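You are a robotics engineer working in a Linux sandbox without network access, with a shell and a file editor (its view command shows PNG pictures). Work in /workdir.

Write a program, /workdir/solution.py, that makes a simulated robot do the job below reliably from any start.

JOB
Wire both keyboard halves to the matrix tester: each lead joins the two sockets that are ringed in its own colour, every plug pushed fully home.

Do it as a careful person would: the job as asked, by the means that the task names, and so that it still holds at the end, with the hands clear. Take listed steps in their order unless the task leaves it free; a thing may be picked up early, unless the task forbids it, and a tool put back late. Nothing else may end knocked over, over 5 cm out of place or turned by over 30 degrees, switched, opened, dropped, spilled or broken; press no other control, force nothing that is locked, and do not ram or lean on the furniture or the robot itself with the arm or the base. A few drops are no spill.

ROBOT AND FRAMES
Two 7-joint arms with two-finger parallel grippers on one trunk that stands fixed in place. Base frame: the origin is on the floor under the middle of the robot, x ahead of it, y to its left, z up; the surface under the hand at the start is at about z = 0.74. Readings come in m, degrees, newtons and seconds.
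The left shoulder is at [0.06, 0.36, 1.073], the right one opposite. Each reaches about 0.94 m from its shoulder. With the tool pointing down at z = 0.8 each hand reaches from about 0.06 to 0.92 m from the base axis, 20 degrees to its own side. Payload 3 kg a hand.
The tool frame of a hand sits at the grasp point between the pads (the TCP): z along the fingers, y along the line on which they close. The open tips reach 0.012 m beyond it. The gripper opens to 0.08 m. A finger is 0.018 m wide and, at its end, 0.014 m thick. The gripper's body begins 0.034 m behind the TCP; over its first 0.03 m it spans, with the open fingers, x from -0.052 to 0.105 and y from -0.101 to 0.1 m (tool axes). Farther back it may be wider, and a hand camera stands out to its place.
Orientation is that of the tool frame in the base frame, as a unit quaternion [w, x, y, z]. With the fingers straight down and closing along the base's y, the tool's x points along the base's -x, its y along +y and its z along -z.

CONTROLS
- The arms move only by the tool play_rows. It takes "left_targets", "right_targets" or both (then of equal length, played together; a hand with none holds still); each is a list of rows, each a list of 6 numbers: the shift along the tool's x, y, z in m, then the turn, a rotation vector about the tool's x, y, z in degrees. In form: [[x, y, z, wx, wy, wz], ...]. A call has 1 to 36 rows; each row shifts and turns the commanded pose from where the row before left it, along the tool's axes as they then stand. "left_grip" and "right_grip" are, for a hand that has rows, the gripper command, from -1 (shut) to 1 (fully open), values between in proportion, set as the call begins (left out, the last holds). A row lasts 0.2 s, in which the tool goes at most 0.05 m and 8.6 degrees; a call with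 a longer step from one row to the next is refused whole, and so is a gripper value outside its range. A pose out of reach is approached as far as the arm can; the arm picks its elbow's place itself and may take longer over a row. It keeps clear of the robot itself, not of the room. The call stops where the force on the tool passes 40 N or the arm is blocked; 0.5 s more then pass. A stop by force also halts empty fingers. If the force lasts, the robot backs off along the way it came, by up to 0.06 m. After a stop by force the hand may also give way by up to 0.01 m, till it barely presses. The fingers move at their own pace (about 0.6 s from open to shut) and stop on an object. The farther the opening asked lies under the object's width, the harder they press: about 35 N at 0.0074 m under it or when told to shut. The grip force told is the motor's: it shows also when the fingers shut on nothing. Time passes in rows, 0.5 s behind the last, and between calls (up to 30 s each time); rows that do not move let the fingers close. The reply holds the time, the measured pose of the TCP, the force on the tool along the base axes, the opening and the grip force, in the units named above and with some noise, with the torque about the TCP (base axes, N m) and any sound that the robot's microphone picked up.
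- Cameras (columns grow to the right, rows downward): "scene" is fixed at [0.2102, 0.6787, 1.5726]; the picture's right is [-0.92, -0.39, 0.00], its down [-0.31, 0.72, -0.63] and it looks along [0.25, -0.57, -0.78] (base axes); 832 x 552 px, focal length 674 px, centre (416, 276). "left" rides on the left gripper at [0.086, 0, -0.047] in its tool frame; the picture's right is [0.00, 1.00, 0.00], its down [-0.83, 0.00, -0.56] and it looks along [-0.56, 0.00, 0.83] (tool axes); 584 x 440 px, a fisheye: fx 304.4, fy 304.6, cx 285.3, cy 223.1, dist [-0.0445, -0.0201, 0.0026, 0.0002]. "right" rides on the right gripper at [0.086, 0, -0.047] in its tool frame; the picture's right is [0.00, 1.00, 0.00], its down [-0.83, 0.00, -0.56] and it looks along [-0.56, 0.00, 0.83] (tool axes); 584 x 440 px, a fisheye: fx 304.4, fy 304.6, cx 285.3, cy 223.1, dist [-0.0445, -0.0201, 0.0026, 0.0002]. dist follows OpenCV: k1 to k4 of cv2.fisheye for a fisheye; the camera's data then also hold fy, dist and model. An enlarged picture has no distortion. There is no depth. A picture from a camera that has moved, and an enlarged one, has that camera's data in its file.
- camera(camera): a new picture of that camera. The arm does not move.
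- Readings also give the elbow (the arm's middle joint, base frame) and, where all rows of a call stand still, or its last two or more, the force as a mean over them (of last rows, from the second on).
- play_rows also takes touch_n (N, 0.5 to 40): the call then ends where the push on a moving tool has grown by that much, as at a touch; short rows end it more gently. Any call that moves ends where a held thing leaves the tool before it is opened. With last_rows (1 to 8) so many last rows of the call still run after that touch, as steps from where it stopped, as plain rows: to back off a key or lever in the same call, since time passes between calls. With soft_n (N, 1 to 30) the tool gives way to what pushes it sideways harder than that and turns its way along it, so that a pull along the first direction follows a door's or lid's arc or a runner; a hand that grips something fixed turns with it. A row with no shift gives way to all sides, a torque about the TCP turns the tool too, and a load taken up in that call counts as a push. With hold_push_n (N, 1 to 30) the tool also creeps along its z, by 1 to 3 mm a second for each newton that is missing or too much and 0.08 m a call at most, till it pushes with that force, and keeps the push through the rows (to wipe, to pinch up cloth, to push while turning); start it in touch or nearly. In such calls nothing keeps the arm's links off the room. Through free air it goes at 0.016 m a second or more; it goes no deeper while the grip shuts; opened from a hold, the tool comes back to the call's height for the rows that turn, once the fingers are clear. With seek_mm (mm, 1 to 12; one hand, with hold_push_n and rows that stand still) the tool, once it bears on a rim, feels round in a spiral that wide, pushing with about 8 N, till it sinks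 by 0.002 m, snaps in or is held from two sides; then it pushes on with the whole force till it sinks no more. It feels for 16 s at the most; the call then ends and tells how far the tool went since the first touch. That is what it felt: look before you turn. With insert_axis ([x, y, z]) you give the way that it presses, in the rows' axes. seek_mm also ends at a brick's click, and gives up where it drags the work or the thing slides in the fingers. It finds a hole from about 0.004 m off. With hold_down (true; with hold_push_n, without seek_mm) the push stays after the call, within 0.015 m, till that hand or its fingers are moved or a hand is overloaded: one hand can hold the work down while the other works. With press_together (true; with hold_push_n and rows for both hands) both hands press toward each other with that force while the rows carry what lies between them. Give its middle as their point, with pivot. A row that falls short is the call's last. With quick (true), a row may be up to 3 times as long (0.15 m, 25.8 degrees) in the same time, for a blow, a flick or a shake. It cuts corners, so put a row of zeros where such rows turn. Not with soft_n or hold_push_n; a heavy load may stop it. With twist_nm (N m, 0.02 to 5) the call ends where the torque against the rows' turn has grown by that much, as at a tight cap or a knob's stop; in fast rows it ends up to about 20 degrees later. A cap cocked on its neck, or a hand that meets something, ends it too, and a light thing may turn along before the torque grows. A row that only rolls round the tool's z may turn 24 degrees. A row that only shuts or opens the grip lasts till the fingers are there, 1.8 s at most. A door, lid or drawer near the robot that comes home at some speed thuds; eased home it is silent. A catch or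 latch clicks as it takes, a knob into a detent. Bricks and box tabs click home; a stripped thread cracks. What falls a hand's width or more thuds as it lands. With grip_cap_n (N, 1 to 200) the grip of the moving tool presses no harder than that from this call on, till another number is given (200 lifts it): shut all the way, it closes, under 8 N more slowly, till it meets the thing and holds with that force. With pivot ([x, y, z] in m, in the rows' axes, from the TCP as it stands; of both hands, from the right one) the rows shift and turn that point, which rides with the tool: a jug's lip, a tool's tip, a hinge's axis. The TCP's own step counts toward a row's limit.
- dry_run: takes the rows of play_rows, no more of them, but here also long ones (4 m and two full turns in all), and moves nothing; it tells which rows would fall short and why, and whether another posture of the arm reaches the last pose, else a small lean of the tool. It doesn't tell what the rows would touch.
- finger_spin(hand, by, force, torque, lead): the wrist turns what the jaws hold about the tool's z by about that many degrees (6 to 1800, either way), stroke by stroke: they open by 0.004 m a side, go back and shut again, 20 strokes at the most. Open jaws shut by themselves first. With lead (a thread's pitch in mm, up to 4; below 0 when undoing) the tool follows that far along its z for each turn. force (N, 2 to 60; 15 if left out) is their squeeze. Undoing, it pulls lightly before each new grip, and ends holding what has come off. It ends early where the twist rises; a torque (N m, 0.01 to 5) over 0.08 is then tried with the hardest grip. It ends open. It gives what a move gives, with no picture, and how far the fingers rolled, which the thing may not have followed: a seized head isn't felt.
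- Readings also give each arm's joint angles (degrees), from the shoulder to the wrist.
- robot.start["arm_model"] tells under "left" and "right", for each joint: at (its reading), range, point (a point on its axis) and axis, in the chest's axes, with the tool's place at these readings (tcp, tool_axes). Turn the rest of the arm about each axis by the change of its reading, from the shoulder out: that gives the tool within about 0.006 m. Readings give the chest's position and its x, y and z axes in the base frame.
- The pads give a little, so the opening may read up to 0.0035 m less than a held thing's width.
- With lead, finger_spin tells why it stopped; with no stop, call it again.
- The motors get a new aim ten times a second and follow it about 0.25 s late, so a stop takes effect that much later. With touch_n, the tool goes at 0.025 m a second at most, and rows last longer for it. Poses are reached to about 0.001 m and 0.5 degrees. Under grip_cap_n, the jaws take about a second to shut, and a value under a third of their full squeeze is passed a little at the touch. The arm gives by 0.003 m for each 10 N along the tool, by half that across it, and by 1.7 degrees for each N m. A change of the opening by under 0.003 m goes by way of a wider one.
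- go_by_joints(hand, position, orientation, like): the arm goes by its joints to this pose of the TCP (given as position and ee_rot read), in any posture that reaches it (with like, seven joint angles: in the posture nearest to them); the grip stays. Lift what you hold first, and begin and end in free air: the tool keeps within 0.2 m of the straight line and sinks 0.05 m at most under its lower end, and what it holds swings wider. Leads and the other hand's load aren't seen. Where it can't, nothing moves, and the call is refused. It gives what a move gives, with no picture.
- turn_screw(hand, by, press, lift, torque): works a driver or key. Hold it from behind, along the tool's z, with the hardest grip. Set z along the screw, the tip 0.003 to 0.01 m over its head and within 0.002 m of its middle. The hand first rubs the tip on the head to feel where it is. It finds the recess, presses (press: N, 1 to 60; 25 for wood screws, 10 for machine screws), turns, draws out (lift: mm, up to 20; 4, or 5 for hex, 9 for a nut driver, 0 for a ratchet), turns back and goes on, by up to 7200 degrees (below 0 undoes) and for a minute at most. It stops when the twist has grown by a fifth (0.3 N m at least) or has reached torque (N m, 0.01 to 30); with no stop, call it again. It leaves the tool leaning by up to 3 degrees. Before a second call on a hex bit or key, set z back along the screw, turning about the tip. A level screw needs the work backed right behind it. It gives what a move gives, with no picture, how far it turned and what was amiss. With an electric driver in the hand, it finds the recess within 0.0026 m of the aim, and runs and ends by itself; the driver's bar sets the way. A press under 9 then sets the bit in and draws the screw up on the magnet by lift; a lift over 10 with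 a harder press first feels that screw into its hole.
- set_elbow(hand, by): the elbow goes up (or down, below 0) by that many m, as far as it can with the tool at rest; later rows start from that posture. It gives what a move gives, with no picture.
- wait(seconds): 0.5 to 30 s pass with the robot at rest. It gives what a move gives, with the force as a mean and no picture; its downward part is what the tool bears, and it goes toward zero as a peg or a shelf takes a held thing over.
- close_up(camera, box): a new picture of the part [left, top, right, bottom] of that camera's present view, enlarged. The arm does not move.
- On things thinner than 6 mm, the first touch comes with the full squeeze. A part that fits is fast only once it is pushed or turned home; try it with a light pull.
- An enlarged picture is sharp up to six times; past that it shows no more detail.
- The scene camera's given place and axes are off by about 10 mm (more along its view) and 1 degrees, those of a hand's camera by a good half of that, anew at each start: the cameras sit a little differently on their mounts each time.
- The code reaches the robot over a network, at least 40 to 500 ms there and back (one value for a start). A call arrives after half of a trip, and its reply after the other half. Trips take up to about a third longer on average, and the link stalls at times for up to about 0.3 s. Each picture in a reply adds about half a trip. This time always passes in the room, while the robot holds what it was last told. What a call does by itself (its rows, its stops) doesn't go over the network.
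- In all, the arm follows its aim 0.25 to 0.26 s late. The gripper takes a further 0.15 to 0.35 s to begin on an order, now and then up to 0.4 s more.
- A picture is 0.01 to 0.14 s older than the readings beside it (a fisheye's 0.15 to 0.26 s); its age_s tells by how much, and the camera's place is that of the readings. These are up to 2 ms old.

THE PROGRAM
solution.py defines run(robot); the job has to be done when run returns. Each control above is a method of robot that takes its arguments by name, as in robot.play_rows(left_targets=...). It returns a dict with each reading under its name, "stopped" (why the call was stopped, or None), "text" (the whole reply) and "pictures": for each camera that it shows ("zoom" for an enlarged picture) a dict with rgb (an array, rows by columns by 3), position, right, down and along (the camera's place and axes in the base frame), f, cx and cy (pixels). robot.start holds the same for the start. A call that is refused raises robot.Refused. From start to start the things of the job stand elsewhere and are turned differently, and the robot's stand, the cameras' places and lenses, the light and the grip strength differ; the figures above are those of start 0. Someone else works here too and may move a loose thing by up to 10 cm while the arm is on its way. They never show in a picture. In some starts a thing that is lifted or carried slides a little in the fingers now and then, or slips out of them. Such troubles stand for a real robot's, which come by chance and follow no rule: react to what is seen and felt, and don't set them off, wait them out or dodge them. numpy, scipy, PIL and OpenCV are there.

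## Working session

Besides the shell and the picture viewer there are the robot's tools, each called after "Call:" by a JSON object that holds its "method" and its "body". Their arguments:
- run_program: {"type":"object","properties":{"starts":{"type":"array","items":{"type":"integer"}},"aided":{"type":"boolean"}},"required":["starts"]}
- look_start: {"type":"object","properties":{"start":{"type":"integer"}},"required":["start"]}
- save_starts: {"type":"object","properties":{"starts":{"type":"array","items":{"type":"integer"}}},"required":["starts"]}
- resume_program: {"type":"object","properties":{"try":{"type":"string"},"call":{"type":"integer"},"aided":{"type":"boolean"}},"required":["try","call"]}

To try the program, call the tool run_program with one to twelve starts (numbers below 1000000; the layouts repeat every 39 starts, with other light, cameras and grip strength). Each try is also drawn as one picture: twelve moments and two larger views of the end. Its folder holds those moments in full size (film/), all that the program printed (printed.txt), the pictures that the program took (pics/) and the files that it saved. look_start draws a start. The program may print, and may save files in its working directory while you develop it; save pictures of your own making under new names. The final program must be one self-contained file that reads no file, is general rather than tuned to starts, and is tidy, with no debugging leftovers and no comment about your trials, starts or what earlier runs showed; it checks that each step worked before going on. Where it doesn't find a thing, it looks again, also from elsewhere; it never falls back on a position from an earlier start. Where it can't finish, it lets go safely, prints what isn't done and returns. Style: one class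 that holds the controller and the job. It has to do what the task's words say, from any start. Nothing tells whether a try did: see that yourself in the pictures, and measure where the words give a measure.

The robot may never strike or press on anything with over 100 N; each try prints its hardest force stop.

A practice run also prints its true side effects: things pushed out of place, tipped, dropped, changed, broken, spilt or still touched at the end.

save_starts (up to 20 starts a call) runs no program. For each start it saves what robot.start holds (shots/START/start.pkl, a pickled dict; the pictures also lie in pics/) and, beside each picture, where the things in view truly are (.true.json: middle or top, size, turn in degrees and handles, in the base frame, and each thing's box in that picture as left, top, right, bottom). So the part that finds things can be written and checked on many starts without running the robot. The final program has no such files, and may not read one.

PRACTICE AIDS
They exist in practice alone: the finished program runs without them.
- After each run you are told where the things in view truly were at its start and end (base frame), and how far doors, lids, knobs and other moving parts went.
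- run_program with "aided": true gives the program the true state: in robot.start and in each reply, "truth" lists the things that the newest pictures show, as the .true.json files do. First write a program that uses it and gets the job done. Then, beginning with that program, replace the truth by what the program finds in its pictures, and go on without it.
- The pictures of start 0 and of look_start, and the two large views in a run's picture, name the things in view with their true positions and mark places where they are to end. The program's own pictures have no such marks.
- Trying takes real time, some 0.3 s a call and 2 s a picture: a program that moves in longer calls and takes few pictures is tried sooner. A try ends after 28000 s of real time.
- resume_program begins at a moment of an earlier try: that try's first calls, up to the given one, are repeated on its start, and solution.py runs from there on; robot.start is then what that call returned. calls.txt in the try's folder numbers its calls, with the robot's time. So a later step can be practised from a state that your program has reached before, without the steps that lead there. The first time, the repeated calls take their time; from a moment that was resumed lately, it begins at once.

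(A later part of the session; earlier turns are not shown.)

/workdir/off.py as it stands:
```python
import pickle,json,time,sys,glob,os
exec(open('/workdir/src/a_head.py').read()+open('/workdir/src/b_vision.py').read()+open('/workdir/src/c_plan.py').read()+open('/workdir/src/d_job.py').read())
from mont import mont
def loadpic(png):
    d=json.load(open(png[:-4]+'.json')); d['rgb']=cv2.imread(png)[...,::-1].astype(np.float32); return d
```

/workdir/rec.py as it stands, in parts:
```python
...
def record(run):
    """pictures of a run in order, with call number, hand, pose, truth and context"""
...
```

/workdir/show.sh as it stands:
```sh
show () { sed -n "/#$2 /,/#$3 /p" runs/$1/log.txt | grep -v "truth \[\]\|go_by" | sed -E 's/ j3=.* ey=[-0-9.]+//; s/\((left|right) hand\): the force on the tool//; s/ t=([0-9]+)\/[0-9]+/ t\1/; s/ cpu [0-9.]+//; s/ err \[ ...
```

```bash
cd /workdir && cat rec.py; ls runs/015_start88/pics | tail -40 | tr '\n' ' '; sed -n 1,5p runs/015_start88/calls.txt
```

```text
import re,ast
from off import *
np.set_printoptions(suppress=True,precision=2,linewidth=200)
def record(run):
    """pictures of a run in order, with call number, hand, pose, truth and context"""
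    S=pickle.load(open(f'runs/{run}/state.pkl','rb'))
    files=[f for f in sorted(glob.glob(f'runs/{run}/pics/*.png'),key=lambda f:int(os.path.basename(f).split('_')[0])) if not os.path.basename(f).startswith('000_')]
    out=[]; ctx=None; L=open(f'runs/{run}/log.txt').read().split('\n')
    for i,l in enumerate(L):
        if l.startswith('> '): ctx=l.split()[1]
        m=re.match(r"  #(\d+) (camera|close_up) (.*)",l)
        if m and len(out)<len(files):
            n=int(m[1]); hand=ast.literal_eval(m[3])['camera']
            tr=ast.literal_eval(L[i+1].strip()[6:]) if L[i+1].startswith('     truth') else []
            ev=[e for e in S['events'] if e[1]<n]
            out.append(Record(n=n,hand=hand,file=files[len(out)],ctx=ctx,truth=tr,pose=S['pics'].get(n,{}).get(hand),event=ev[-1] if ev else None,zoom=m[2]=='close_up'))
    return S,out
def getview(S,r): return read_colours(make_view(loadpic(r.file),S['mount'][r.hand]),S['table'][r.hand])
916_left.json 916_left.png 919_left.json 919_left.png 923_left.json 923_left.png 927_left.json 927_left.png 933_left.json 933_left.png 936_left.json 936_left.png 940_left.json 940_left.png 945_left.json 945_left.png 951_left.json 951_left.png 954_left.json 954_left.png 958_left.json 958_left.png 962_left.json 962_left.png 968_left.json 968_left.png 971_left.json 971_left.png 975_left.json 975_left.png 979_left.json 979_left.png 986_left.json 986_left.png 989_left.json 989_left.png 995_left.json 995_left.png 999_left.json 999_left.png 1 1.3 s play_rows
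2 2.3 s go_by_joints
3 3.5 s play_rows
4 4.7 s play_rows
5 4.7 s camera
```

```bash
cd /workdir && python3 -c "
from rec import *
S,R=record('015_start88')
r=[x for x in R if x.n==1061][0]; print(r.file)
im=cv2.imread(r.file); cv2.imwrite('view/a.png',cv2.resize(im[120:440,120:470],None,fx=2.5,fy=2.5,interpolation=cv2.INTER_CUBIC))
"
```

```text
runs/015_start88/pics/1126_left.png
```

View /workdir/view/a.png

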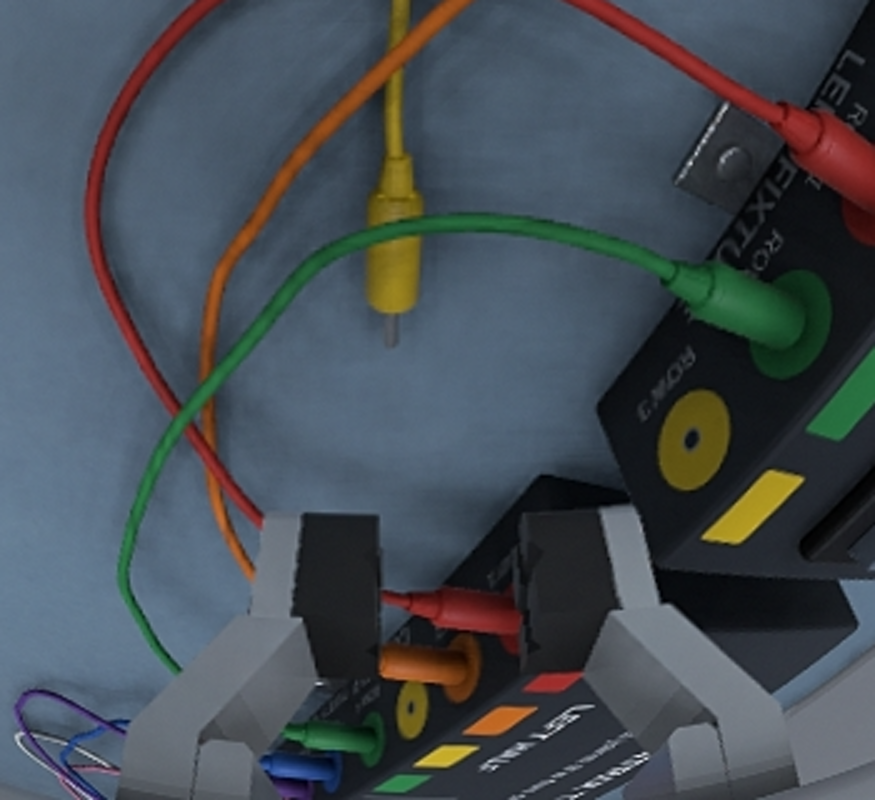

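```bash
cd /workdir && python3 -c "
from rec import *
S,R=record('015_start94')
rs=[x for x in R if 690<x.n<702]; print([(r.n,r.hand,r.truth) for r in rs])
ims=[cv2.imread(r.file) for r in rs[:2]]; cv2.imwrite('view/a.png',cv2.resize(np.vstack([i[:330] for i in ims]),None,fx=1.7,fy=1.7,interpolation=cv2.INTER_CUBIC))
"; grep -n "FAULT\|^> pick\|^> unplug\|^!!" runs/015_start94/log.txt | sed -E 's/pose=\([^)]*\)//; s/landing=.*//' | cut -c1-170 | head -48
```

```text
[(694, 'right', [([0.722, 0.026, 0.746], 90), ([0.713, -0.323, 0.746], 90)]), (697, 'right', [([0.722, 0.026, 0.746], 90), ([0.713, -0.323, 0.746], 90)]), (701, 'right', [([0.722, 0.026, 0.746], 90), ([0.713, -0.323, 0.746], 90)])]
65:> pick {hand=left  plug={colour=red middle=(0.6211 0.2159 0.7460) yaw=105.5 match=0.9965} socket={hand=left u=0.129 colour=red} cost=5.984 
110:> pick {hand=left  plug={colour=red middle=(0.6470 0.3498 0.7460) yaw=82.5 match=0.9912} socket={hand=left u=0.279 colour=red} cost=4.039 
167:> pick {hand=left  plug={colour=yellow middle=(0.6841 0.3504 0.7460) yaw=86 match=0.9892} socket={hand=left u=0.207 colour=yellow} cost=4.72 
176:!! FAULT slide -2.6 1.6 5
191:!! FAULT drop at (0.6502 0.0417 0.9801 57.8 -0.0 0.0)
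195:!! carry the plug has left the fingers
206:> pick {hand=left  plug={colour=yellow middle=(0.5585 -0.1003 0.7460) yaw=-76 match=0.9654} socket={hand=left u=0.207 colour=yellow} cost=7.758 
227:!! FAULT drop at (0.6875 0.1009 0.9101 57.8 0.1 0.0)
231:!! carry the plug has left the fingers
241:> pick {hand=left  plug={colour=yellow middle=(0.5817 -0.1072 0.7460) yaw=176 match=0.9271} socket={hand=left u=0.057 colour=yellow} cost=5.459 
252:!! FAULT slide 1.9 0.9 9
291:> pick {hand=left  plug={colour=yellow middle=(0.6360 0.2556 0.7460) yaw=82.5 match=0.9955} socket={hand=left u=0.207 colour=yellow} cost=4.367 
328:> pick {hand=left  plug={colour=orange middle=(0.6096 -0.0239 0.7460) yaw=-71.5 match=0.9923} socket={hand=left u=0.315 colour=orange} cost=8.271 
346:!! FAULT drop at (0.6020 0.0392 1.1401 61.8 0.3 0.0)
350:!! carry the plug has left the fingers
359:!! FAULT fetch
361:> pick {hand=right  plug={colour=orange middle=(0.5595 -0.0523 0.7460) yaw=40 match=0.9888} socket={hand=left u=0.093 colour=orange} cost=-1 
395:> pick {hand=left  plug={colour=green middle=(0.5889 0.3038 0.7460) yaw=90 match=0.9976} socket={hand=left u=0.021 colour=green} cost=10.85 
439:> pick {hand=left  plug={colour=green middle=(0.5761 0.2183 0.7460) yaw=101.5 match=1} socket={hand=left u=0.243 colour=green} cost=5.854 
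477:> pick {hand=left  plug={colour=orange middle=(0.5677 -0.0527 0.7460) yaw=40 match=0.9891} socket={hand=left u=0.315 colour=orange} cost=11.89 
521:> pick {hand=left  plug={colour=orange middle=(0.5249 0.0793 0.7460) yaw=-84 match=0.9848} socket={hand=left u=0.093 colour=orange} cost=6.756 
562:> pick {hand=right  plug={colour=pink middle=(0.6508 -0.1231 0.7460) yaw=82.5 match=0.9944} socket={hand=right u=-0.093 colour=pink} cost=5.142 
576:!! FAULT drop at (0.6505 -0.1266 0.8401 82.2 -0.1 0.1)
580:!! carry the plug has left the fingers
590:> pick {hand=right  plug={colour=pink middle=(0.6557 -0.1079 0.7460) yaw=81.5 match=0.979} socket={hand=right u=-0.093 colour=pink} cost=5.128 
607:!! FAULT drop at (0.5925 -0.3645 1.1401 59.8 -0.0 0.0)
611:!! carry the plug has left the fingers
621:> pick {hand=right  plug={colour=white middle=(0.6753 -0.5246 0.7460) yaw=-74 match=0.9968} socket={hand=right u=-0.129 colour=white} cost=8.099 
639:!! FAULT drop at (0.6314 -0.4908 1.1401 -74.2 -0.2 0.0)
643:!! carry the plug has left the fingers
653:> pick {hand=right  plug={colour=white middle=(0.6172 -0.3203 0.7460) yaw=-28.5 match=0.9988} socket={hand=right u=-0.129 colour=white} cost=8.904 
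662:!! FAULT slide -4.5 0.9 11
705:> pick {hand=right  plug={colour=white middle=(0.6506 -0.4535 0.7460) yaw=-72.5 match=0.9983} socket={hand=right u=-0.279 colour=white} cost=6.754 
740:> pick {hand=right  plug={colour=pink middle=(0.5591 -0.4177 0.7460) yaw=51.5 match=0.9853} socket={hand=right u=-0.093 colour=pink} cost=10.07 
749:!! FAULT slide -4.7 0.6 0
786:> pick {hand=right  plug={colour=pink middle=(0.6574 -0.3955 0.7460) yaw=-38.5 match=0.9681} socket={hand=right u=-0.315 colour=pink} cost=4.24 
822:> pick {hand=right  plug={colour=purple middle=(0.5089 -0.1508 0.7460) yaw=90 match=0.9945} socket={hand=right u=-0.057 colour=purple} cost=10.69 
869:> pick {hand=right  plug={colour=purple middle=(0.5351 -0.3374 0.7460) yaw=-114.5 match=0.9967} socket={hand=right u=-0.207 colour=purple} cost=6.565 
921:> pick {hand=right  plug={colour=blue middle=(0.6800 0.0180 0.7460) yaw=92.5 match=0.7836} socket={hand=right u=-0.021 colour=blue} cost=36.46 
930:!! pick the hand met something on its way down
953:> pick {hand=right  plug={colour=blue middle=(0.6787 0.0166 0.7460) yaw=96 match=0.7579} socket={hand=right u=-0.021 colour=blue} cost=40.51 
965:!! pick the fingers did not close on one plug
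988:!! wire_one no plug can be taken
1011:!! wire_one no plug can be taken
1034:!! wire_one no plug can be taken
1108:!! wire_one no plug can be taken
1132:!! wire_one no plug can be taken
1155:!! wire_one no plug can be taken
```

View /workdir/view/a.png

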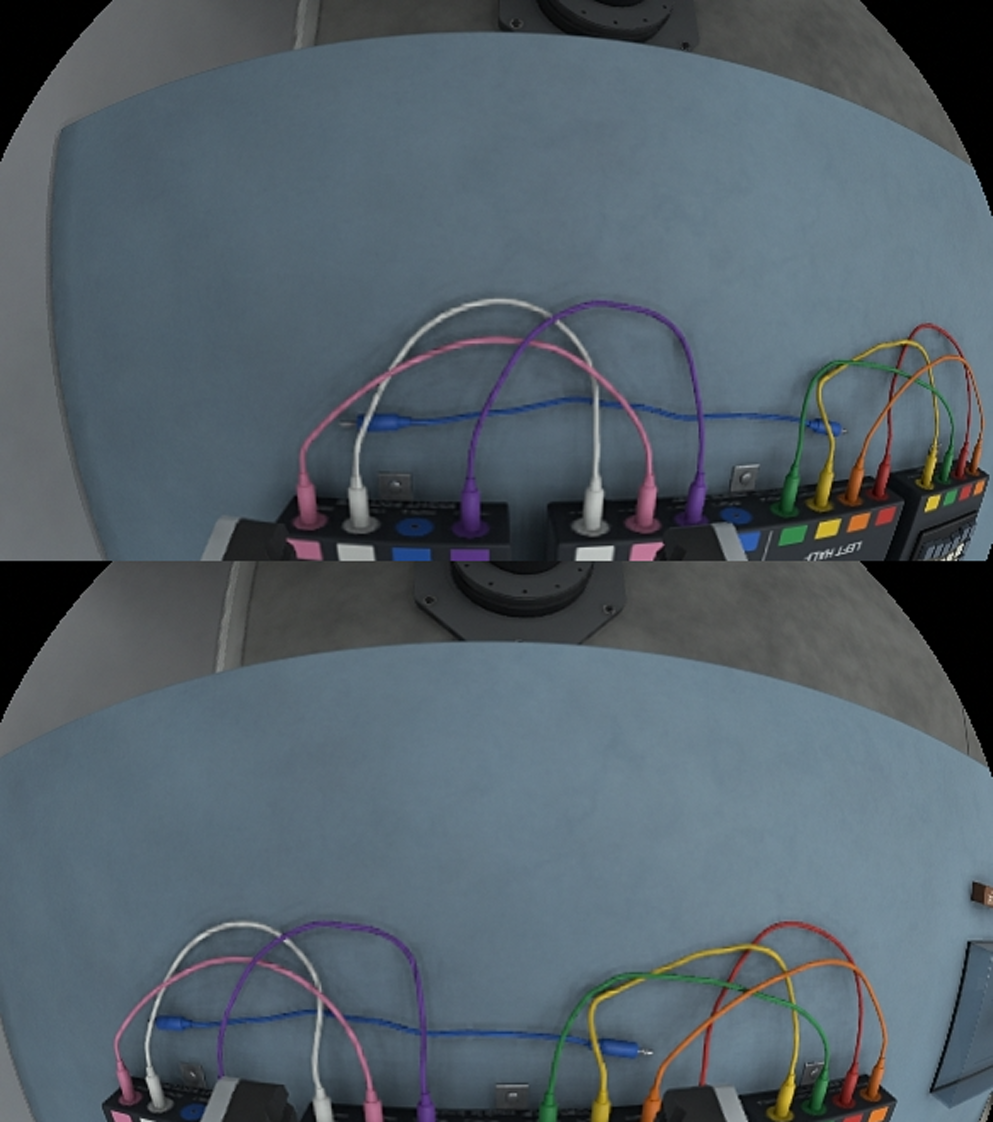

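```bash
cd /workdir && grep -n "choices\|^> survey\|^> pick" runs/015_start94/log.txt | sed -E 's/pose=\([^)]*\)//; s/landing=.*//; s/ cpu [0-9.]+//' | cut -c1-200 | sed -n '1,8p;38,66p'; echo; grep -n "choices\|^> survey\|^> pick" runs/014_start55/log.txt | sed -E 's/pose=\([^)]*\)//; s/landing=.*//; s/ cpu [0-9.]+//' | cut -c1-200 | sed -n '1,8p'; grep -n "^> pick.*blue" runs/014_start55/log.txt | cut -c1-250
```

```text
52:> survey right 0.2 0.17
55:    choices pi(-71,129)>-93:5.2 pi(-71,129)>-315:5.2 pi(-415,132)>-93:7.2 pi(-415,132)>-315:7.2 wh(-472,97)>-129:7.9 wh(-144,202)>-129:7.9 wh(-472,97)>-279:7.9
56:> survey left 0.2 0.17
64:    choices ye(401,90)>207:4.7 ye(401,90)>57:4.7 re(267,153)>129:6.0 re(267,153)>279:7.1 or(27,163)>315:8.2 or(27,163)>93:8.2 or(354,268)>315:8.6
65:> pick {hand=left  plug={colour=red middle=(0.6211 0.2159 0.7460) yaw=105.5 match=0.9965} socket={hand=left u=0.129 colour=red} cost=5.984 
104:> survey left 0.2 0.17
109:    choices re(401,128)>279:4.0
110:> pick {hand=left  plug={colour=red middle=(0.6470 0.3498 0.7460) yaw=82.5 match=0.9912} socket={hand=left u=0.279 colour=red} cost=4.039 
476:    choices or(-2,206)>315:11.9 or(-2,206)>93:11.9 or(-51,129)>315:40.4? or(-51,129)>93:40.4?
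477:> pick {hand=left  plug={colour=orange middle=(0.5677 -0.0527 0.7460) yaw=40 match=0.9891} socket={hand=left u=0.315 colour=orange} cost=11.89 
515:> survey left 0.2 0.17
520:    choices or(130,249)>93:6.8
521:> pick {hand=left  plug={colour=orange middle=(0.5249 0.0793 0.7460) yaw=-84 match=0.9848} socket={hand=left u=0.093 colour=orange} cost=6.756 
551:> survey right 0.2 0.17
561:    choices pi(-72,122)>-93:5.1 pi(-72,122)>-315:5.1 pi(-416,131)>-93:7.1 pi(-416,131)>-315:7.1 wh(-145,201)>-129:8.1 wh(-474,96)>-129:8.1 wh(-145,201)>-279:8.1
562:> pick {hand=right  plug={colour=pink middle=(0.6508 -0.1231 0.7460) yaw=82.5 match=0.9944} socket={hand=right u=-0.093 colour=pink} cost=5.142 
584:> survey right 0.2 0.17
589:    choices pi(-57,117)>-93:5.1 pi(-57,117)>-315:5.1 pi(-401,132)>-93:7.1 pi(-401,132)>-315:7.1 wh(-145,202)>-129:8.2 wh(-474,96)>-129:8.2 wh(-145,202)>-279:8.2
590:> pick {hand=right  plug={colour=pink middle=(0.6557 -0.1079 0.7460) yaw=81.5 match=0.979} socket={hand=right u=-0.093 colour=pink} cost=5.128 
615:> survey right 0.2 0.17
620:    choices wh(-474,96)>-129:8.1 wh(-145,202)>-129:8.1 wh(-474,96)>-279:8.1 wh(-145,202)>-279:8.1 pi(-368,212)>-315:10.1 pi(-368,212)>-93:10.5 pu(-102,264)>-57:10.7
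621:> pick {hand=right  plug={colour=white middle=(0.6753 -0.5246 0.7460) yaw=-74 match=0.9968} socket={hand=right u=-0.129 colour=white} cost=8.099 
647:> survey right 0.2 0.17
652:    choices wh(-270,155)>-129:8.9 wh(-452,133)>-129:8.9 wh(-270,155)>-279:8.9 wh(-452,133)>-279:8.9 pi(-369,214)>-93:10.1 pi(-369,214)>-315:10.1 pu(-101,263)>-207:10.7
653:> pick {hand=right  plug={colour=white middle=(0.6172 -0.3203 0.7460) yaw=-28.5 match=0.9988} socket={hand=right u=-0.129 colour=white} cost=8.904 
699:> survey right 0.2 0.17
704:    choices wh(-403,121)>-279:6.8
705:> pick {hand=right  plug={colour=white middle=(0.6506 -0.4535 0.7460) yaw=-72.5 match=0.9983} socket={hand=right u=-0.279 colour=white} cost=6.754 
734:> survey right 0.2 0.17
739:    choices pi(-367,213)>-93:10.1 pi(-367,213)>-315:10.1 pu(-101,264)>-57:10.7 pu(-101,264)>-207:10.7 bl(68,94)>-21:36.5? bl(68,94)>-243:36.5? pu(-444,272)>-57:42.7?
740:> pick {hand=right  plug={colour=pink middle=(0.5591 -0.4177 0.7460) yaw=51.5 match=0.9853} socket={hand=right u=-0.093 colour=pink} cost=10.07 
780:> survey right 0.2 0.17
785:    choices pi(-345,114)>-315:4.2
786:> pick {hand=right  plug={colour=pink middle=(0.6574 -0.3955 0.7460) yaw=-38.5 match=0.9681} socket={hand=right u=-0.315 colour=pink} cost=4.24 
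816:> survey right 0.2 0.17
821:    choices pu(-101,264)>-57:10.7 pu(-444,272)>-57:10.7 pu(-101,264)>-207:10.7 pu(-444,272)>-207:10.7 bl(68,94)>-21:36.5? bl(68,94)>-243:36.5?
822:> pick {hand=right  plug={colour=purple middle=(0.5089 -0.1508 0.7460) yaw=90 match=0.9945} socket={hand=right u=-0.057 colour=purple} cost=10.69 

88:> survey right 0.2 0.17
91:    choices pi(-71,126)>-93:5.1 pi(-71,126)>-315:5.1 pi(-415,133)>-93:7.1 pi(-415,133)>-315:7.1 wh(-143,201)>-129:7.3 wh(-474,99)>-129:7.3 wh(-143,201)>-279:7.3
92:> survey left 0.2 0.17
103:    choices ye(403,88)>207:4.6 ye(403,88)>57:4.7 re(268,152)>129:6.1 ye(59,116)>207:6.6 ye(59,116)>57:6.7 re(268,152)>279:7.2 or(28,164)>315:8.0
104:> pick {hand=left  plug={colour=red middle=(0.6198 0.2170 0.7459) yaw=105.5 match=0.9969} socket={hand=left u=0.129 colour=red} cost=6.057 
153:> survey left 0.2 0.17
158:    choices re(402,126)>279:4.0
159:> pick {hand=left  plug={colour=red middle=(0.6456 0.3515 0.7459) yaw=82.5 match=0.9976} socket={hand=left u=0.279 colour=red} cost=4.025 
204:> pick {hand=right pose=(0.6788 0.0129 0.7554 94.0 0.0 -6.0) plug={colour=blue middle=(0.6796 0.0159 0.7459) yaw=94 match=0.9619} socket={hand=right u=-0.021 colour=blue} cost=4.386 landing={cost=0.1156 point=(0.5433 -0.3558 0.7459) tail=(0.5563 
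245:> pick {hand=right pose=(0.5854 -0.2893 0.7530 154.5 0.0 0.0) plug={colour=blue middle=(0.5827 -0.2880 0.7459) yaw=154.5 match=0.9022} socket={hand=right u=-0.243 colour=blue} cost=6.455 landing=None crossed=False fetch=False doubtful=False}
```

```bash
cd /workdir && . ./show.sh; sed -n "/#318 /,/#350 /p" runs/015_start80/log.txt | grep -v "truth \[\]" | sed -E 's/\((left|right) hand\): the force on the tool//; s/ t=([0-9]+)\/[0-9]+/ t\1/; s/ cpu [0-9.]+//; s/ err \[[^]]*\]//' | cut -c1-210; grep -c "doubtful=True" runs/01[0-4]_*/log.txt | grep -v ":0"
```

```text
  #318 t506 r 4 rows (0.4335 0.0840 0.7545 -88.3 4.8 -0.5) F [0.0, -0.5, 0.3] w 0.0188 j3=91,49,-40,111 ey=-0.079  ch_n=3  
  #319 t507 r 1 rows (0.4336 0.0840 0.7546 -88.3 4.8 -0.5) F [0.1, 0.4, -0.5] w 0.0108 j3=91,49,-40,111 ey=-0.079  grip=-1  
> let_go
  #320 t508 r 3 rows (0.4325 0.0832 0.8000 -88.3 4.9 -0.5) F [-0.4, 1.6, 0.5] w 0.0108 j3=95,44,-44,113 ey=-0.095   
  #321 t510 r 2 rows (0.4640 0.0829 0.8004 -88.6 4.6 0.0) F [-0.1, 0.1, 1.0] w 0.0108 j3=92,47,-45,112 ey=-0.090   
  #322 t510 r 2 rows (0.4637 0.0836 0.7811 -88.6 4.6 0.0) F [-0.2, 0.0, 0.1] w 0.0108 j3=90,49,-43,111 ey=-0.083   
  #323 t514 r 13 rows (0.4652 0.0839 0.7615 -88.8 4.6 0.0) F [0.0, -0.3, -0.2] w 0.0107 j3=88,51,-41,110 ey=-0.077  ch_n=3 STOP row 12  changed by as much as was asked; the commanded 
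  #324 t515 r 1 rows (0.4646 0.0846 0.7613 -88.4 4.9 0.2) F [0.1, 0.7, 0.2] w 0.0187 j3=89,51,-41,111 ey=-0.077  grip=-0.53  
  #325 t516 r 2 rows (0.4651 0.0835 0.8387 -88.5 4.8 0.2) F [-0.2, 0.4, -1.1] w 0.0187 j3=93,42,-48,114 ey=-0.103   
> survey left 0.2 0.17
> park
  #326 t517 r 4 rows (0.4508 -0.0319 0.9001 -66.0 3.7 -0.2) F [-0.2, 0.3, 0.0] w 0.0187 j3=103,20,-61,91 ey=-0.200   
  #327 t519 r 4 rows (0.4340 -0.1425 0.9575 -44.8 2.6 0.1) F [-1.3, -0.3, -0.1] w 0.0187 j3=96,-23,-67,100 ey=-0.445  STOP row 4 (right hand): the arm was blocked (forearm on something outside); the commanded p
!! park the right hand did not get there
> let_go
  #328 t520 r 1 rows (0.4336 -0.1417 0.9584 -44.4 2.8 0.4) F [0.9, 0.2, -0.3] w 0.0187 j3=96,-24,-66,100 ey=-0.448  grip=-0.53  
  #329 t521 r 1 rows (0.4336 -0.1417 0.9584 -44.4 2.8 0.4) F [-0.1, 0.3, 0.3] w 0.0187 j3=96,-24,-66,100 ey=-0.448   
> survey left 0.2 0.17
> park
  #330 go_by_joints {} [ 61. -24. -32. 147. -34.  47. 100.] [ 67. -12. -37. 148. -15.  42.  86.] [0.3 0.6 0.1] 522.3 None None
  #331 t524 r 4 rows (0.4238 -0.1964 0.9838 -34.1 2.1 0.2) F [-0.2, 0.4, -0.1] w 0.0187 j3=57,-22,-33,73 ey=-0.433  STOP row 4 (right hand): the arm was blocked (forearm on something outside); the commanded pos
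!! park the right hand did not get there
> let_go
  #332 t525 r 1 rows (0.4240 -0.1965 0.9838 -34.1 2.1 0.2) F [-0.4, 0.7, 0.0] w 0.0187 j3=57,-22,-33,73 ey=-0.433  grip=-0.53  
  #333 t526 r 1 rows (0.4239 -0.1965 0.9837 -34.1 2.1 0.2) F [-0.9, 0.2, 0.4] w 0.0187 j3=57,-22,-33,73 ey=-0.433   
> survey left 0.2 0.17
> park
  #334 go_by_joints {} [ 22. -22.   2. 153. -19.  46.  73.] [ 34. -19.  -9. 153.  -7.  45.  64.] [ 0.2 -0.3  0.2] 527.4 None None
  #335 t529 r 3 rows (0.4128 -0.2858 1.0313 -17.1 0.9 0.4) F [0.0, -0.1, 0.8] w 0.0187 j3=30,-33,-18,38 ey=-0.433  STOP row 3 (right hand): the arm was blocked; the commanded pose is now the measured one 
!! park the right hand did not get there
> let_go
  #336 t530 r 1 rows (0.4129 -0.2859 1.0314 -17.1 1.0 0.3) F [1.4, -0.1, -0.3] w 0.0187 j3=30,-33,-18,38 ey=-0.433  grip=-0.53  
  #337 t530 r 1 rows (0.4129 -0.2859 1.0314 -17.1 1.0 0.3) F [-0.1, -0.2, -0.4] w 0.0187 j3=30,-33,-18,38 ey=-0.433   
> survey left 0.2 0.17
> park
  #338 go_by_joints {} [ -6. -33.  17. 156. -12.  56.  38.] [  6. -32.   6. 156.   4.  55.  26.] [-0.6  0.  -0.1] 531.8 None None
  #339 t533 r 3 rows (0.4002 -0.3793 1.0818 0.2 0.0 0.3) F [-0.5, 0.4, -0.3] w 0.0187 j3=4,-38,-6,0 ey=-0.378   
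  #340 t535 l 3 rows (0.4846 0.3125 1.0359 0.0 -10.0 0.0) F [-0.2, -0.1, -0.5] w 0.0804 j3=5,-13,1,5 ey=0.358  grip=1  
  #341 t536 l 4 rows (0.5690 0.2488 0.9882 -0.3 -20.1 0.2) F [-0.3, 0.0, -0.7] w 0.0804 j3=7,12,4,10 ey=0.335  grip=1  
  #342 camera {'camera': 'left'}
     truth [([0.465, 0.076, 0.746], 90), ([0.414, 0.423, 0.746], 90)]
    choices or(30,209)>93:8.7 or(30,209)>315:9.0 gr(442,252)>21:9.2 gr(442,252)>243:9.7 or(370,260)>93:10.7 or(370,260)>315:11.0 gr(101,204)>21:11.2
> pick {hand=left pose=(0.4640 0.0826 0.7537 -86.0 0.0 0.0) plug={colour=orange middle=(0.4642 0.0796 0.7459) yaw=-86 match=0.9851} socket={hand=left u=0.093 colour=orange} cost=8.714 landing={cost=0 point=(0.4
  #344 t541 l 7 rows (0.5144 0.1656 0.9141 -43.2 -10.0 0.4) F [-0.6, 0.1, -0.1] w 0.0184 j3=13,9,11,-14 ey=0.315  grip=-0.53  
  #345 t544 l 8 rows (0.4637 0.0811 0.8409 -85.9 0.1 -0.1) F [0.3, 0.2, 0.3] w 0.0184 j3=14,16,19,-43 ey=0.294  grip=-0.53  
  #346 camera {'camera': 'left'}
     truth [([0.465, 0.076, 0.746], 90), ([0.414, 0.423, 0.746], 90)]
    fit {colour=orange middle=(0.4658 0.0784 0.7459) yaw=-86 match=1}
  #347 t548 l 15 rows (0.4662 0.0809 0.7651 -85.9 0.2 -0.0) F [0.5, -0.2, 0.6] w 0.0184 j3=19,28,12,-38 ey=0.272  ch_n=6  
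  #348 t550 l 5 rows (0.4660 0.0809 0.7625 -85.9 0.1 -0.1) F [0.1, -0.6, -0.1] w 0.0184 j3=19,28,12,-37 ey=0.272  ch_n=3 STOP row 4  changed by as much as was asked; the commanded p 
!! pick the hand met something on its way down
> let_go
  #349 t550 l 1 rows (0.4661 0.0809 0.7626 -85.9 0.2 -0.0) F [-0.2, -0.6, -0.2] w 0.0184 j3=19,28,12,-37 ey=0.272  grip=-0.53  
  #350 t551 l 2 rows (0.4657 0.0796 0.8411 -85.9 0.2 -0.0) F [0.3, -0.9, 0.0] w 0.0184 j3=14,16,20,-43 ey=0.295   
```

```bash
cd /workdir && cat arm.py; cat t40.py; cat off.py
```

```text
from off import *
import re
np.set_printoptions(suppress=True,precision=3,linewidth=200)
_S=pickle.load(open('/workdir/shots/5/start.pkl','rb'))
CH=np.array([0,0,1.0728])
def fk(hand,q):
    m=_S['arm_model'][hand]; R=np.eye(3); t=np.zeros(3); P=[];A=[]
    for k in range(7):
        p=R@np.array(m['point'][k])+t; a=R@unit(np.array(m['axis'][k]))
        P.append(p+CH);A.append(a)
        D=Rotation.from_rotvec(a*np.radians(q[k]-m['at'][k])).as_matrix()
        R=D@R; t=D@(t-p)+p
    return R@np.array(m['tcp'])+t+CH, R@np.array(m['tool_axes']).T, np.array(P),np.array(A)
def step(hand,q,pose,W=np.ones(7),it=4):
    for _ in range(it):
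        p,R,P,A=fk(hand,q)
        e=np.r_[pose[:3]-p,Rotation.from_matrix(tool_axes(pose[3:])@R.T).as_rotvec()]
        J=np.r_[np.cross(A,p-P).T,A.T]
        q=q+np.degrees(W*(J.T@np.linalg.solve((J*W)@J.T+1e-3*np.eye(6),e)))
    return q
def follow(hand,q,start,poses,W=np.ones(7),trace=None):
    for pose in poses:
        n=int(max(np.linalg.norm((pose-start)[:3])/0.02,np.abs(pose-start)[3:].sum()/6,1))
        for p in np.linspace(start,pose,n+1)[1:]:
            q=step(hand,q,p,W,2)
            if trace is not None: trace.append(q)
        start=pose
    return q
def solve(hand,pose,like):
    def f(q):
        p,R,_,_=fk(hand,q)
        return np.r_[1e4*(pose[:3]-p),3e3*Rotation.from_matrix(tool_axes(pose[3:])@R.T).as_rotvec(),np.radians(q-like)]
    return least_squares(f,step(hand,np.array(like,float),pose,it=6)).x
if __name__=='__main__':
  for run,a,b in (('012_start5',262,296),('012_start5',324,356)):
    q=None
    for line in open(f'runs/{run}/log.txt'):
        m=re.match(r'\s+#(\d+) t=\S+ r (\d+) rows \((.*?)\).*j3=(\S+) ey=(\S+)',line)
        g=re.match(r'\s+#(\d+) go_by',line)
        if g and a<=int(g[1])<=b:
            bear=bearing(pose[:3]-[0.06,-0.36,0]); q=solve('right',pose,np.array([bear,10,0,120,0,50,bear])); print('reset',q)
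        if m:
            new=np.array(m[3].split(),float)
            if q is not None and int(m[1])<=b:
                q=follow('right',q,pose,[new])
                if int(m[2])>8: print(m[1],new[:4],'real',m[4],m[5],'sim %.0f %.2f'%(q[2],fk('right',q)[2][3][1]),q.round())
            pose=new
from arm import *
from arm import _S
CY=float(sys.argv[3]); rng=np.random.default_rng(int(sys.argv[1]))
class Fake:
    class Refused(Exception): pass
    def __init__(s):
        s.q=np.array(_S['right_joint angles'],float); s.p,s.R,_,_=fk('right',s.q); s.log=[]; s.resets=0; s.calls=0; s.dev=[]
        s.start=s.reply()
    def reply(s):
        p,R,P,A=fk('right',s.q); x,y,z,w=Rotation.from_matrix(R).as_quat()
        return {'right_position':p,'right_ee_rot':[w,x,y,z],'right_joint angles':s.q,'right_width':0.011,'right_elbow':P[3],'text':'','stopped':None}
    def note(s):
        p,R,P,A=fk('right',s.q); b=bearing(p-[.06,-.36,0]); s.log.append((P[3][1]+0.47-CY+0.0008*max(b,0),s.tag,s.q.round(),p.round(2)))
    def goto(s,it):
        for _ in range(it):
            p,R,P,A=fk('right',s.q)
            e=np.r_[s.p-p,Rotation.from_matrix(s.R@R.T).as_rotvec()]; J=np.r_[np.cross(A,p-P).T,A.T]
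            s.q=s.q+np.degrees(J.T@np.linalg.solve(J@J.T+1e-5*np.eye(6),e))
    def play_rows(s,right_targets,**k):
        s.calls+=1; assert len(right_targets)<=36
        for r in right_targets:
            s.p=s.p+s.R@r[:3]; s.R=s.R@Rotation.from_rotvec(r[3:],degrees=True).as_matrix(); s.goto(2); s.note()
        return s.reply()
    def go_by_joints(s,hand,position,orientation,like):
        s.resets+=1; q0=s.q; s.q=solve('right',W.aim,np.array(like)); s.note()
        s.dev.append((np.linalg.norm(fk('right',(q0+s.q)/2)[0]-s.p),bool(W.held)))
        return s.reply()
res=[]
for trial in range(int(sys.argv[2])):
    F=Fake(); W=Wiring(F); F.tag='park'
    bench=W.bench=Record(origin=np.array([rng.choice([.523,.573,.623,.673,.773]),CY,0.74]),yaw=0)
    W.park(); n=0
    while n<4:
        su=rng.choice(SOCKET_U[8:]); sock=Record(u=su,hand='right',centre=to_base(bench,su,0,SOCKET_H))
        sock.mate=Record(centre=to_base(bench,-0.336-su,0,SOCKET_H))
        u=rng.uniform(-0.48,0.05); pose=np.r_[to_base(bench,u,rng.uniform(0.03,0.29),0.013),(90 if u>-0.24 else -90)+rng.uniform(-25,25),0,0]
        if strain('right',pose)>2.5: continue
        landing=None
        if n%2==0:
            yaw=180-np.sign(-0.168-su)*rng.uniform(50,80); pt=to_base(bench,su,0.052,0.006)+LANDING_REACH*heading(yaw)
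            if abs(to_bench(bench,pt)[0])>0.45: continue
            landing=Record(point=pt,yaw=wrap(yaw+180))
            if strain('right',laying_path(pt,landing.yaw,0)[0])>9: continue
        n+=1
        F.tag='survey'; W.move(look_pose(to_base(bench,-0.2,0.17,0.32),0,-20)); W.untwist()
        F.tag='pick'; W.move(W.at_height(pose,TRAVEL_H)); W.play(pose); W.held=True
        F.tag='carry'
        try: W.carry(sock,landing)
        except Setback: print('FAIL',bench.origin,pose,su,landing,W.aim,F.q,F.p); break
        W.held=None
        F.tag='insert'; W.play(socket_pose(bench,sock,0)); W.move(W.at_height(W.aim,TRAVEL_H))
    F.tag='park'
    try: W.park()
    except Setback: continue
    m=min(F.log,key=lambda x:x[0]); res.append((m,bench.origin[0],F.resets,F.calls,max([d for d,h in F.dev if h] or [0])))
for m,x,r,c,d in sorted(res,key=lambda r:r[0][0])[:8]: print('%.3f'%m[0],*m[1:],x,r,c,'%.3f'%d)
print('resets',np.mean([r[2] for r in res]),'dev',max(r[4] for r in res))
import pickle,json,time,sys,glob,os
exec(open('/workdir/src/a_head.py').read()+open('/workdir/src/b_vision.py').read()+open('/workdir/src/c_plan.py').read()+open('/workdir/src/d_job.py').read())
from mont import mont
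def loadpic(png):
    d=json.load(open(png[:-4]+'.json')); d['rgb']=cv2.imread(png)[...,::-1].astype(np.float32); return d
```

```bash
cd /workdir && sed -n "/#403 /,/#443 /p" runs/015_start86/log.txt | grep -v "truth \[\]" | sed -E 's/\((left|right) hand\): the force on the tool//; s/ t=([0-9]+)\/[0-9]+/ t\1/; s/ cpu [0-9.]+//; s/ err \[[^]]*\]//' | cut -c1-230
```

```text
  #403 t677 l 1 rows (0.7120 -0.0156 0.8493 -61.5 9.9 -0.1) F [0.4, -0.9, -0.6] w 0.016 j3=164,-80,-106,-3 ey=0.371  grip=-0.6  thud
  #404 t679 l 1 rows (0.7120 -0.0156 0.8493 -61.5 9.9 -0.1) F [0.0, -0.2, 0.0] w 0.0 j3=164,-80,-106,-3 ey=0.371  grip=-1  
  #405 t680 l 8 rows (0.7175 -0.0191 0.8429 -26.6 10.0 -0.4) F [0.3, 0.2, 0.1] w 0.0 j3=164,-97,-88,34 ey=0.370 SHORT , approached as far as the arm can: row 5 (row 5: joint 1, 2 at its end (1 is at the shoulder); short by 0.003 m
!! carry the plug has left the fingers
> let_go
  #406 t682 l 1 rows (0.7174 -0.0192 0.8431 -26.6 10.0 -0.3) F [0.7, 0.1, -0.2] w 0.0189 j3=164,-97,-88,34 ey=0.370  grip=-0.53  
  #407 t682 l 1 rows (0.7174 -0.0192 0.8430 -26.6 10.0 -0.3) F [0.2, 0.8, 0.1] w 0.0189 j3=164,-97,-88,34 ey=0.370   
> survey left 0.2 0.17
  #408 t684 l 4 rows (0.6919 0.0640 0.9163 -13.1 -4.8 -0.1) F [-1.8, 0.2, -0.4] w 0.0798 j3=157,-83,-91,44 ey=0.411  grip=1  
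  #409 t686 l 5 rows (0.6642 0.1502 0.9878 0.3 -19.8 0.4) F [-0.7, 1.0, 0.4] w 0.0798 j3=150,-78,-86,52 ey=0.446  grip=1  
  #410 go_by_joints {} [ 63. -78.   0.  77. -64. 109.  52.] [150. -77. -88.  76. -62. 108.  50.] [ 0.5 -0.2 -0.3] 686.5 None None
  #411 camera {'camera': 'left'}
     truth [([0.588, 0.214, 0.746], 90), ([0.732, -0.064, 0.746], 89)]
    choices gr(263,185)>21:7.0 gr(263,185)>243:10.1 gr(-12,43)>21:11.3 gr(-12,43)>243:13.7
> pick {hand=left pose=(0.5853 0.2083 0.7553 77.5 10.0 0.0) plug={colour=green middle=(0.5863 0.2128 0.7461) yaw=77.5 match=0.9934} socket={hand=left u=0.021 colour=green} cost=6.962 landing={cost=0.1113 point=(0.5420 0.2551 0.746
  #412 dry False
!! pick the plug is out of reach
> let_go
  #413 t690 l 1 rows (0.6671 0.1506 0.9863 0.2 -20.0 0.0) F [-0.7, 0.0, -0.9] w 0.0192 j3=150,-77,-88,50 ey=0.445  grip=-0.53  
  #414 t691 l 1 rows (0.6671 0.1506 0.9863 0.2 -20.0 0.0) F [0.5, -0.4, 0.2] w 0.0192 j3=150,-77,-88,50 ey=0.445   
> survey left 0.2 0.17
  #415 t694 l 2 rows (0.6671 0.1506 0.9863 0.2 -20.0 0.0) F [0.1, 0.4, 0.0] w 0.08 j3=150,-77,-88,50 ey=0.445  grip=1  
  #416 go_by_joints {} [ 62. -77.   0.  76. -62. 108.  50.] [150. -75. -90.  76. -60. 107.  50.] [0.6 0.2 0.1] 694.4 None None
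  #417 camera {'camera': 'left'}
     truth [([0.588, 0.214, 0.746], 90), ([0.732, -0.064, 0.746], 89)]
    choices gr(262,185)>21:11.0 gr(-13,44)>21:11.4 gr(-13,44)>243:13.5 gr(262,185)>243:13.9
> pick {hand=left pose=(0.5853 0.2077 0.7553 77.5 10.0 0.0) plug={colour=green middle=(0.5863 0.2122 0.7461) yaw=77.5 match=0.9919} socket={hand=left u=0.021 colour=green} cost=11 landing={cost=0.1055 point=(0.5420 0.2551 0.7461) 
  #418 dry False
!! pick the plug is out of reach
> let_go
  #419 t698 l 1 rows (0.6672 0.1505 0.9867 0.2 -20.0 0.0) F [0.8, 0.1, -0.7] w 0.0193 j3=150,-75,-89,50 ey=0.441  grip=-0.53  
  #420 t699 l 1 rows (0.6672 0.1505 0.9867 0.2 -20.0 0.0) F [0.8, -0.4, 0.7] w 0.0193 j3=150,-75,-89,50 ey=0.441   
> survey left 0.2 0.17
  #421 t701 l 2 rows (0.6672 0.1505 0.9867 0.2 -20.0 0.0) F [-0.3, -0.3, 0.1] w 0.0795 j3=150,-75,-89,50 ey=0.441  grip=1  
  #422 go_by_joints {} [ 60. -75.   0.  76. -61. 107.  50.] [17. 33. -0. 81.  6. 85. 16.] [0.2 0.2 0.5] 706.1 None None
  #423 camera {'camera': 'left'}
     truth [([0.588, 0.214, 0.746], 90), ([0.732, -0.064, 0.746], 89)]
    choices gr(-12,44)>21:11.2 gr(-12,44)>243:13.7 gr(263,186)>21:44.9? gr(263,186)>243:48.1?
> pick {hand=left pose=(0.7254 -0.0598 0.7570 -31.5 5.0 6.0) plug={colour=green middle=(0.7294 -0.0609 0.7461) yaw=-31.5 match=0.9787} socket={hand=left u=0.021 colour=green} cost=11.22 landing={cost=0 point=(0.5622 0.2669 0.7461)
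  #425 t710 l 4 rows (0.6975 0.0453 0.9132 -15.5 -7.5 3.1) F [0.4, -0.8, -0.3] w 0.0189 j3=26,43,2,13 ey=0.235  grip=-0.53  
  #426 t712 l 5 rows (0.7250 -0.0590 0.8399 -31.6 4.7 6.1) F [0.4, 0.1, 0.0] w 0.0189 j3=32,58,2,7 ey=0.192  grip=-0.53  
  #427 camera {'camera': 'left'}
     truth [([0.588, 0.214, 0.746], 90), ([0.732, -0.064, 0.746], 89)]
    fit {colour=green middle=(0.7300 -0.0619 0.7461) yaw=-31.5 match=1}
  #428 t717 l 15 rows (0.7272 -0.0614 0.7796 -31.5 5.6 6.0) F [0.1, -0.2, 2.2] w 0.019 j3=32,65,2,7 ey=0.187  ch_n=6 STOP row 15  changed by as much as was asked; the commanded  
!! pick the left hand did not get there
> let_go
  #429 t718 l 1 rows (0.7271 -0.0609 0.7792 -31.5 5.6 6.0) F [0.7, -0.1, 3.2] w 0.019 j3=32,65,2,7 ey=0.185  grip=-0.53  
  #430 t719 l 2 rows (0.7273 -0.0602 0.8364 -31.6 4.8 5.9) F [0.4, 0.4, -0.8] w 0.0187 j3=32,59,2,7 ey=0.192   
> survey left 0.2 0.17
  #431 t720 l 4 rows (0.6978 0.0438 0.9138 -15.5 -7.7 3.1) F [0.1, -0.1, 0.5] w 0.0802 j3=25,44,2,13 ey=0.239  grip=1  
  #432 t722 l 5 rows (0.6677 0.1504 0.9855 0.5 -20.3 0.3) F [-0.2, -0.3, 0.3] w 0.0802 j3=17,34,0,16 ey=0.290  grip=1  
  #433 camera {'camera': 'left'}
     truth [([0.588, 0.214, 0.746], 90), ([0.732, -0.064, 0.746], 89)]
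    choices gr(-12,44)>21:15.3 gr(-12,44)>243:17.7 gr(263,185)>21:45.0? gr(263,185)>243:48.1?
> pick {hand=left pose=(0.7250 -0.0600 0.7570 -31.5 5.0 6.0) plug={colour=green middle=(0.7290 -0.0611 0.7461) yaw=-31.5 match=0.9766} socket={hand=left u=0.021 colour=green} cost=15.28 landing={cost=0.1113 point=(0.5420 0.2551 0.
  #435 t726 l 4 rows (0.6981 0.0466 0.9128 -15.7 -8.2 3.2) F [-0.4, -0.4, 0.4] w 0.0186 j3=25,44,2,13 ey=0.239  grip=-0.53  
  #436 t728 l 5 rows (0.7257 -0.0606 0.8370 -31.4 4.2 5.9) F [-0.6, 1.1, -0.4] w 0.0186 j3=32,59,3,7 ey=0.190  grip=-0.53  
  #437 camera {'camera': 'left'}
     truth [([0.588, 0.214, 0.746], 90), ([0.732, -0.064, 0.746], 89)]
    fit {colour=green middle=(0.7302 -0.0617 0.7461) yaw=-31.5 match=1}
  #438 t732 l 15 rows (0.7248 -0.0604 0.7675 -31.4 4.3 5.9) F [-0.6, -0.6, 1.7] w 0.0187 j3=32,67,3,8 ey=0.186  ch_n=6  
  #439 t733 l 4 rows (0.7268 -0.0608 0.7620 -31.7 5.2 6.0) F [0.6, -0.5, 2.8] w 0.0187 j3=32,67,2,7 ey=0.190  ch_n=3  
  #440 t735 l 5 rows (0.7280 -0.0608 0.7599 -31.3 5.1 6.2) F [-1.1, 0.0, 3.3] w 0.0186 j3=32,68,2,8 ey=0.187  ch_n=3 STOP row 5  changed by as much as was asked; the commanded p 
  #441 t737 l 1 rows (0.7268 -0.0620 0.7639 -31.2 5.3 6.2) F [-3.7, -0.1, 9.1] w 0.0026 j3=32,68,2,8 ey=0.186  grip=-1  
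!! pick the fingers did not close on one plug
> let_go
  #442 t739 l 1 rows (0.7261 -0.0623 0.7643 -31.2 5.2 6.2) F [-0.5, -0.2, 0.8] w 0.0186 j3=32,67,2,8 ey=0.185  grip=-0.53  
  #443 t740 l 3 rows (0.7263 -0.0601 0.8374 -31.3 5.1 6.2) F [-0.1, 0.5, -0.9] w 0.0186 j3=32,59,3,8 ey=0.193   
```

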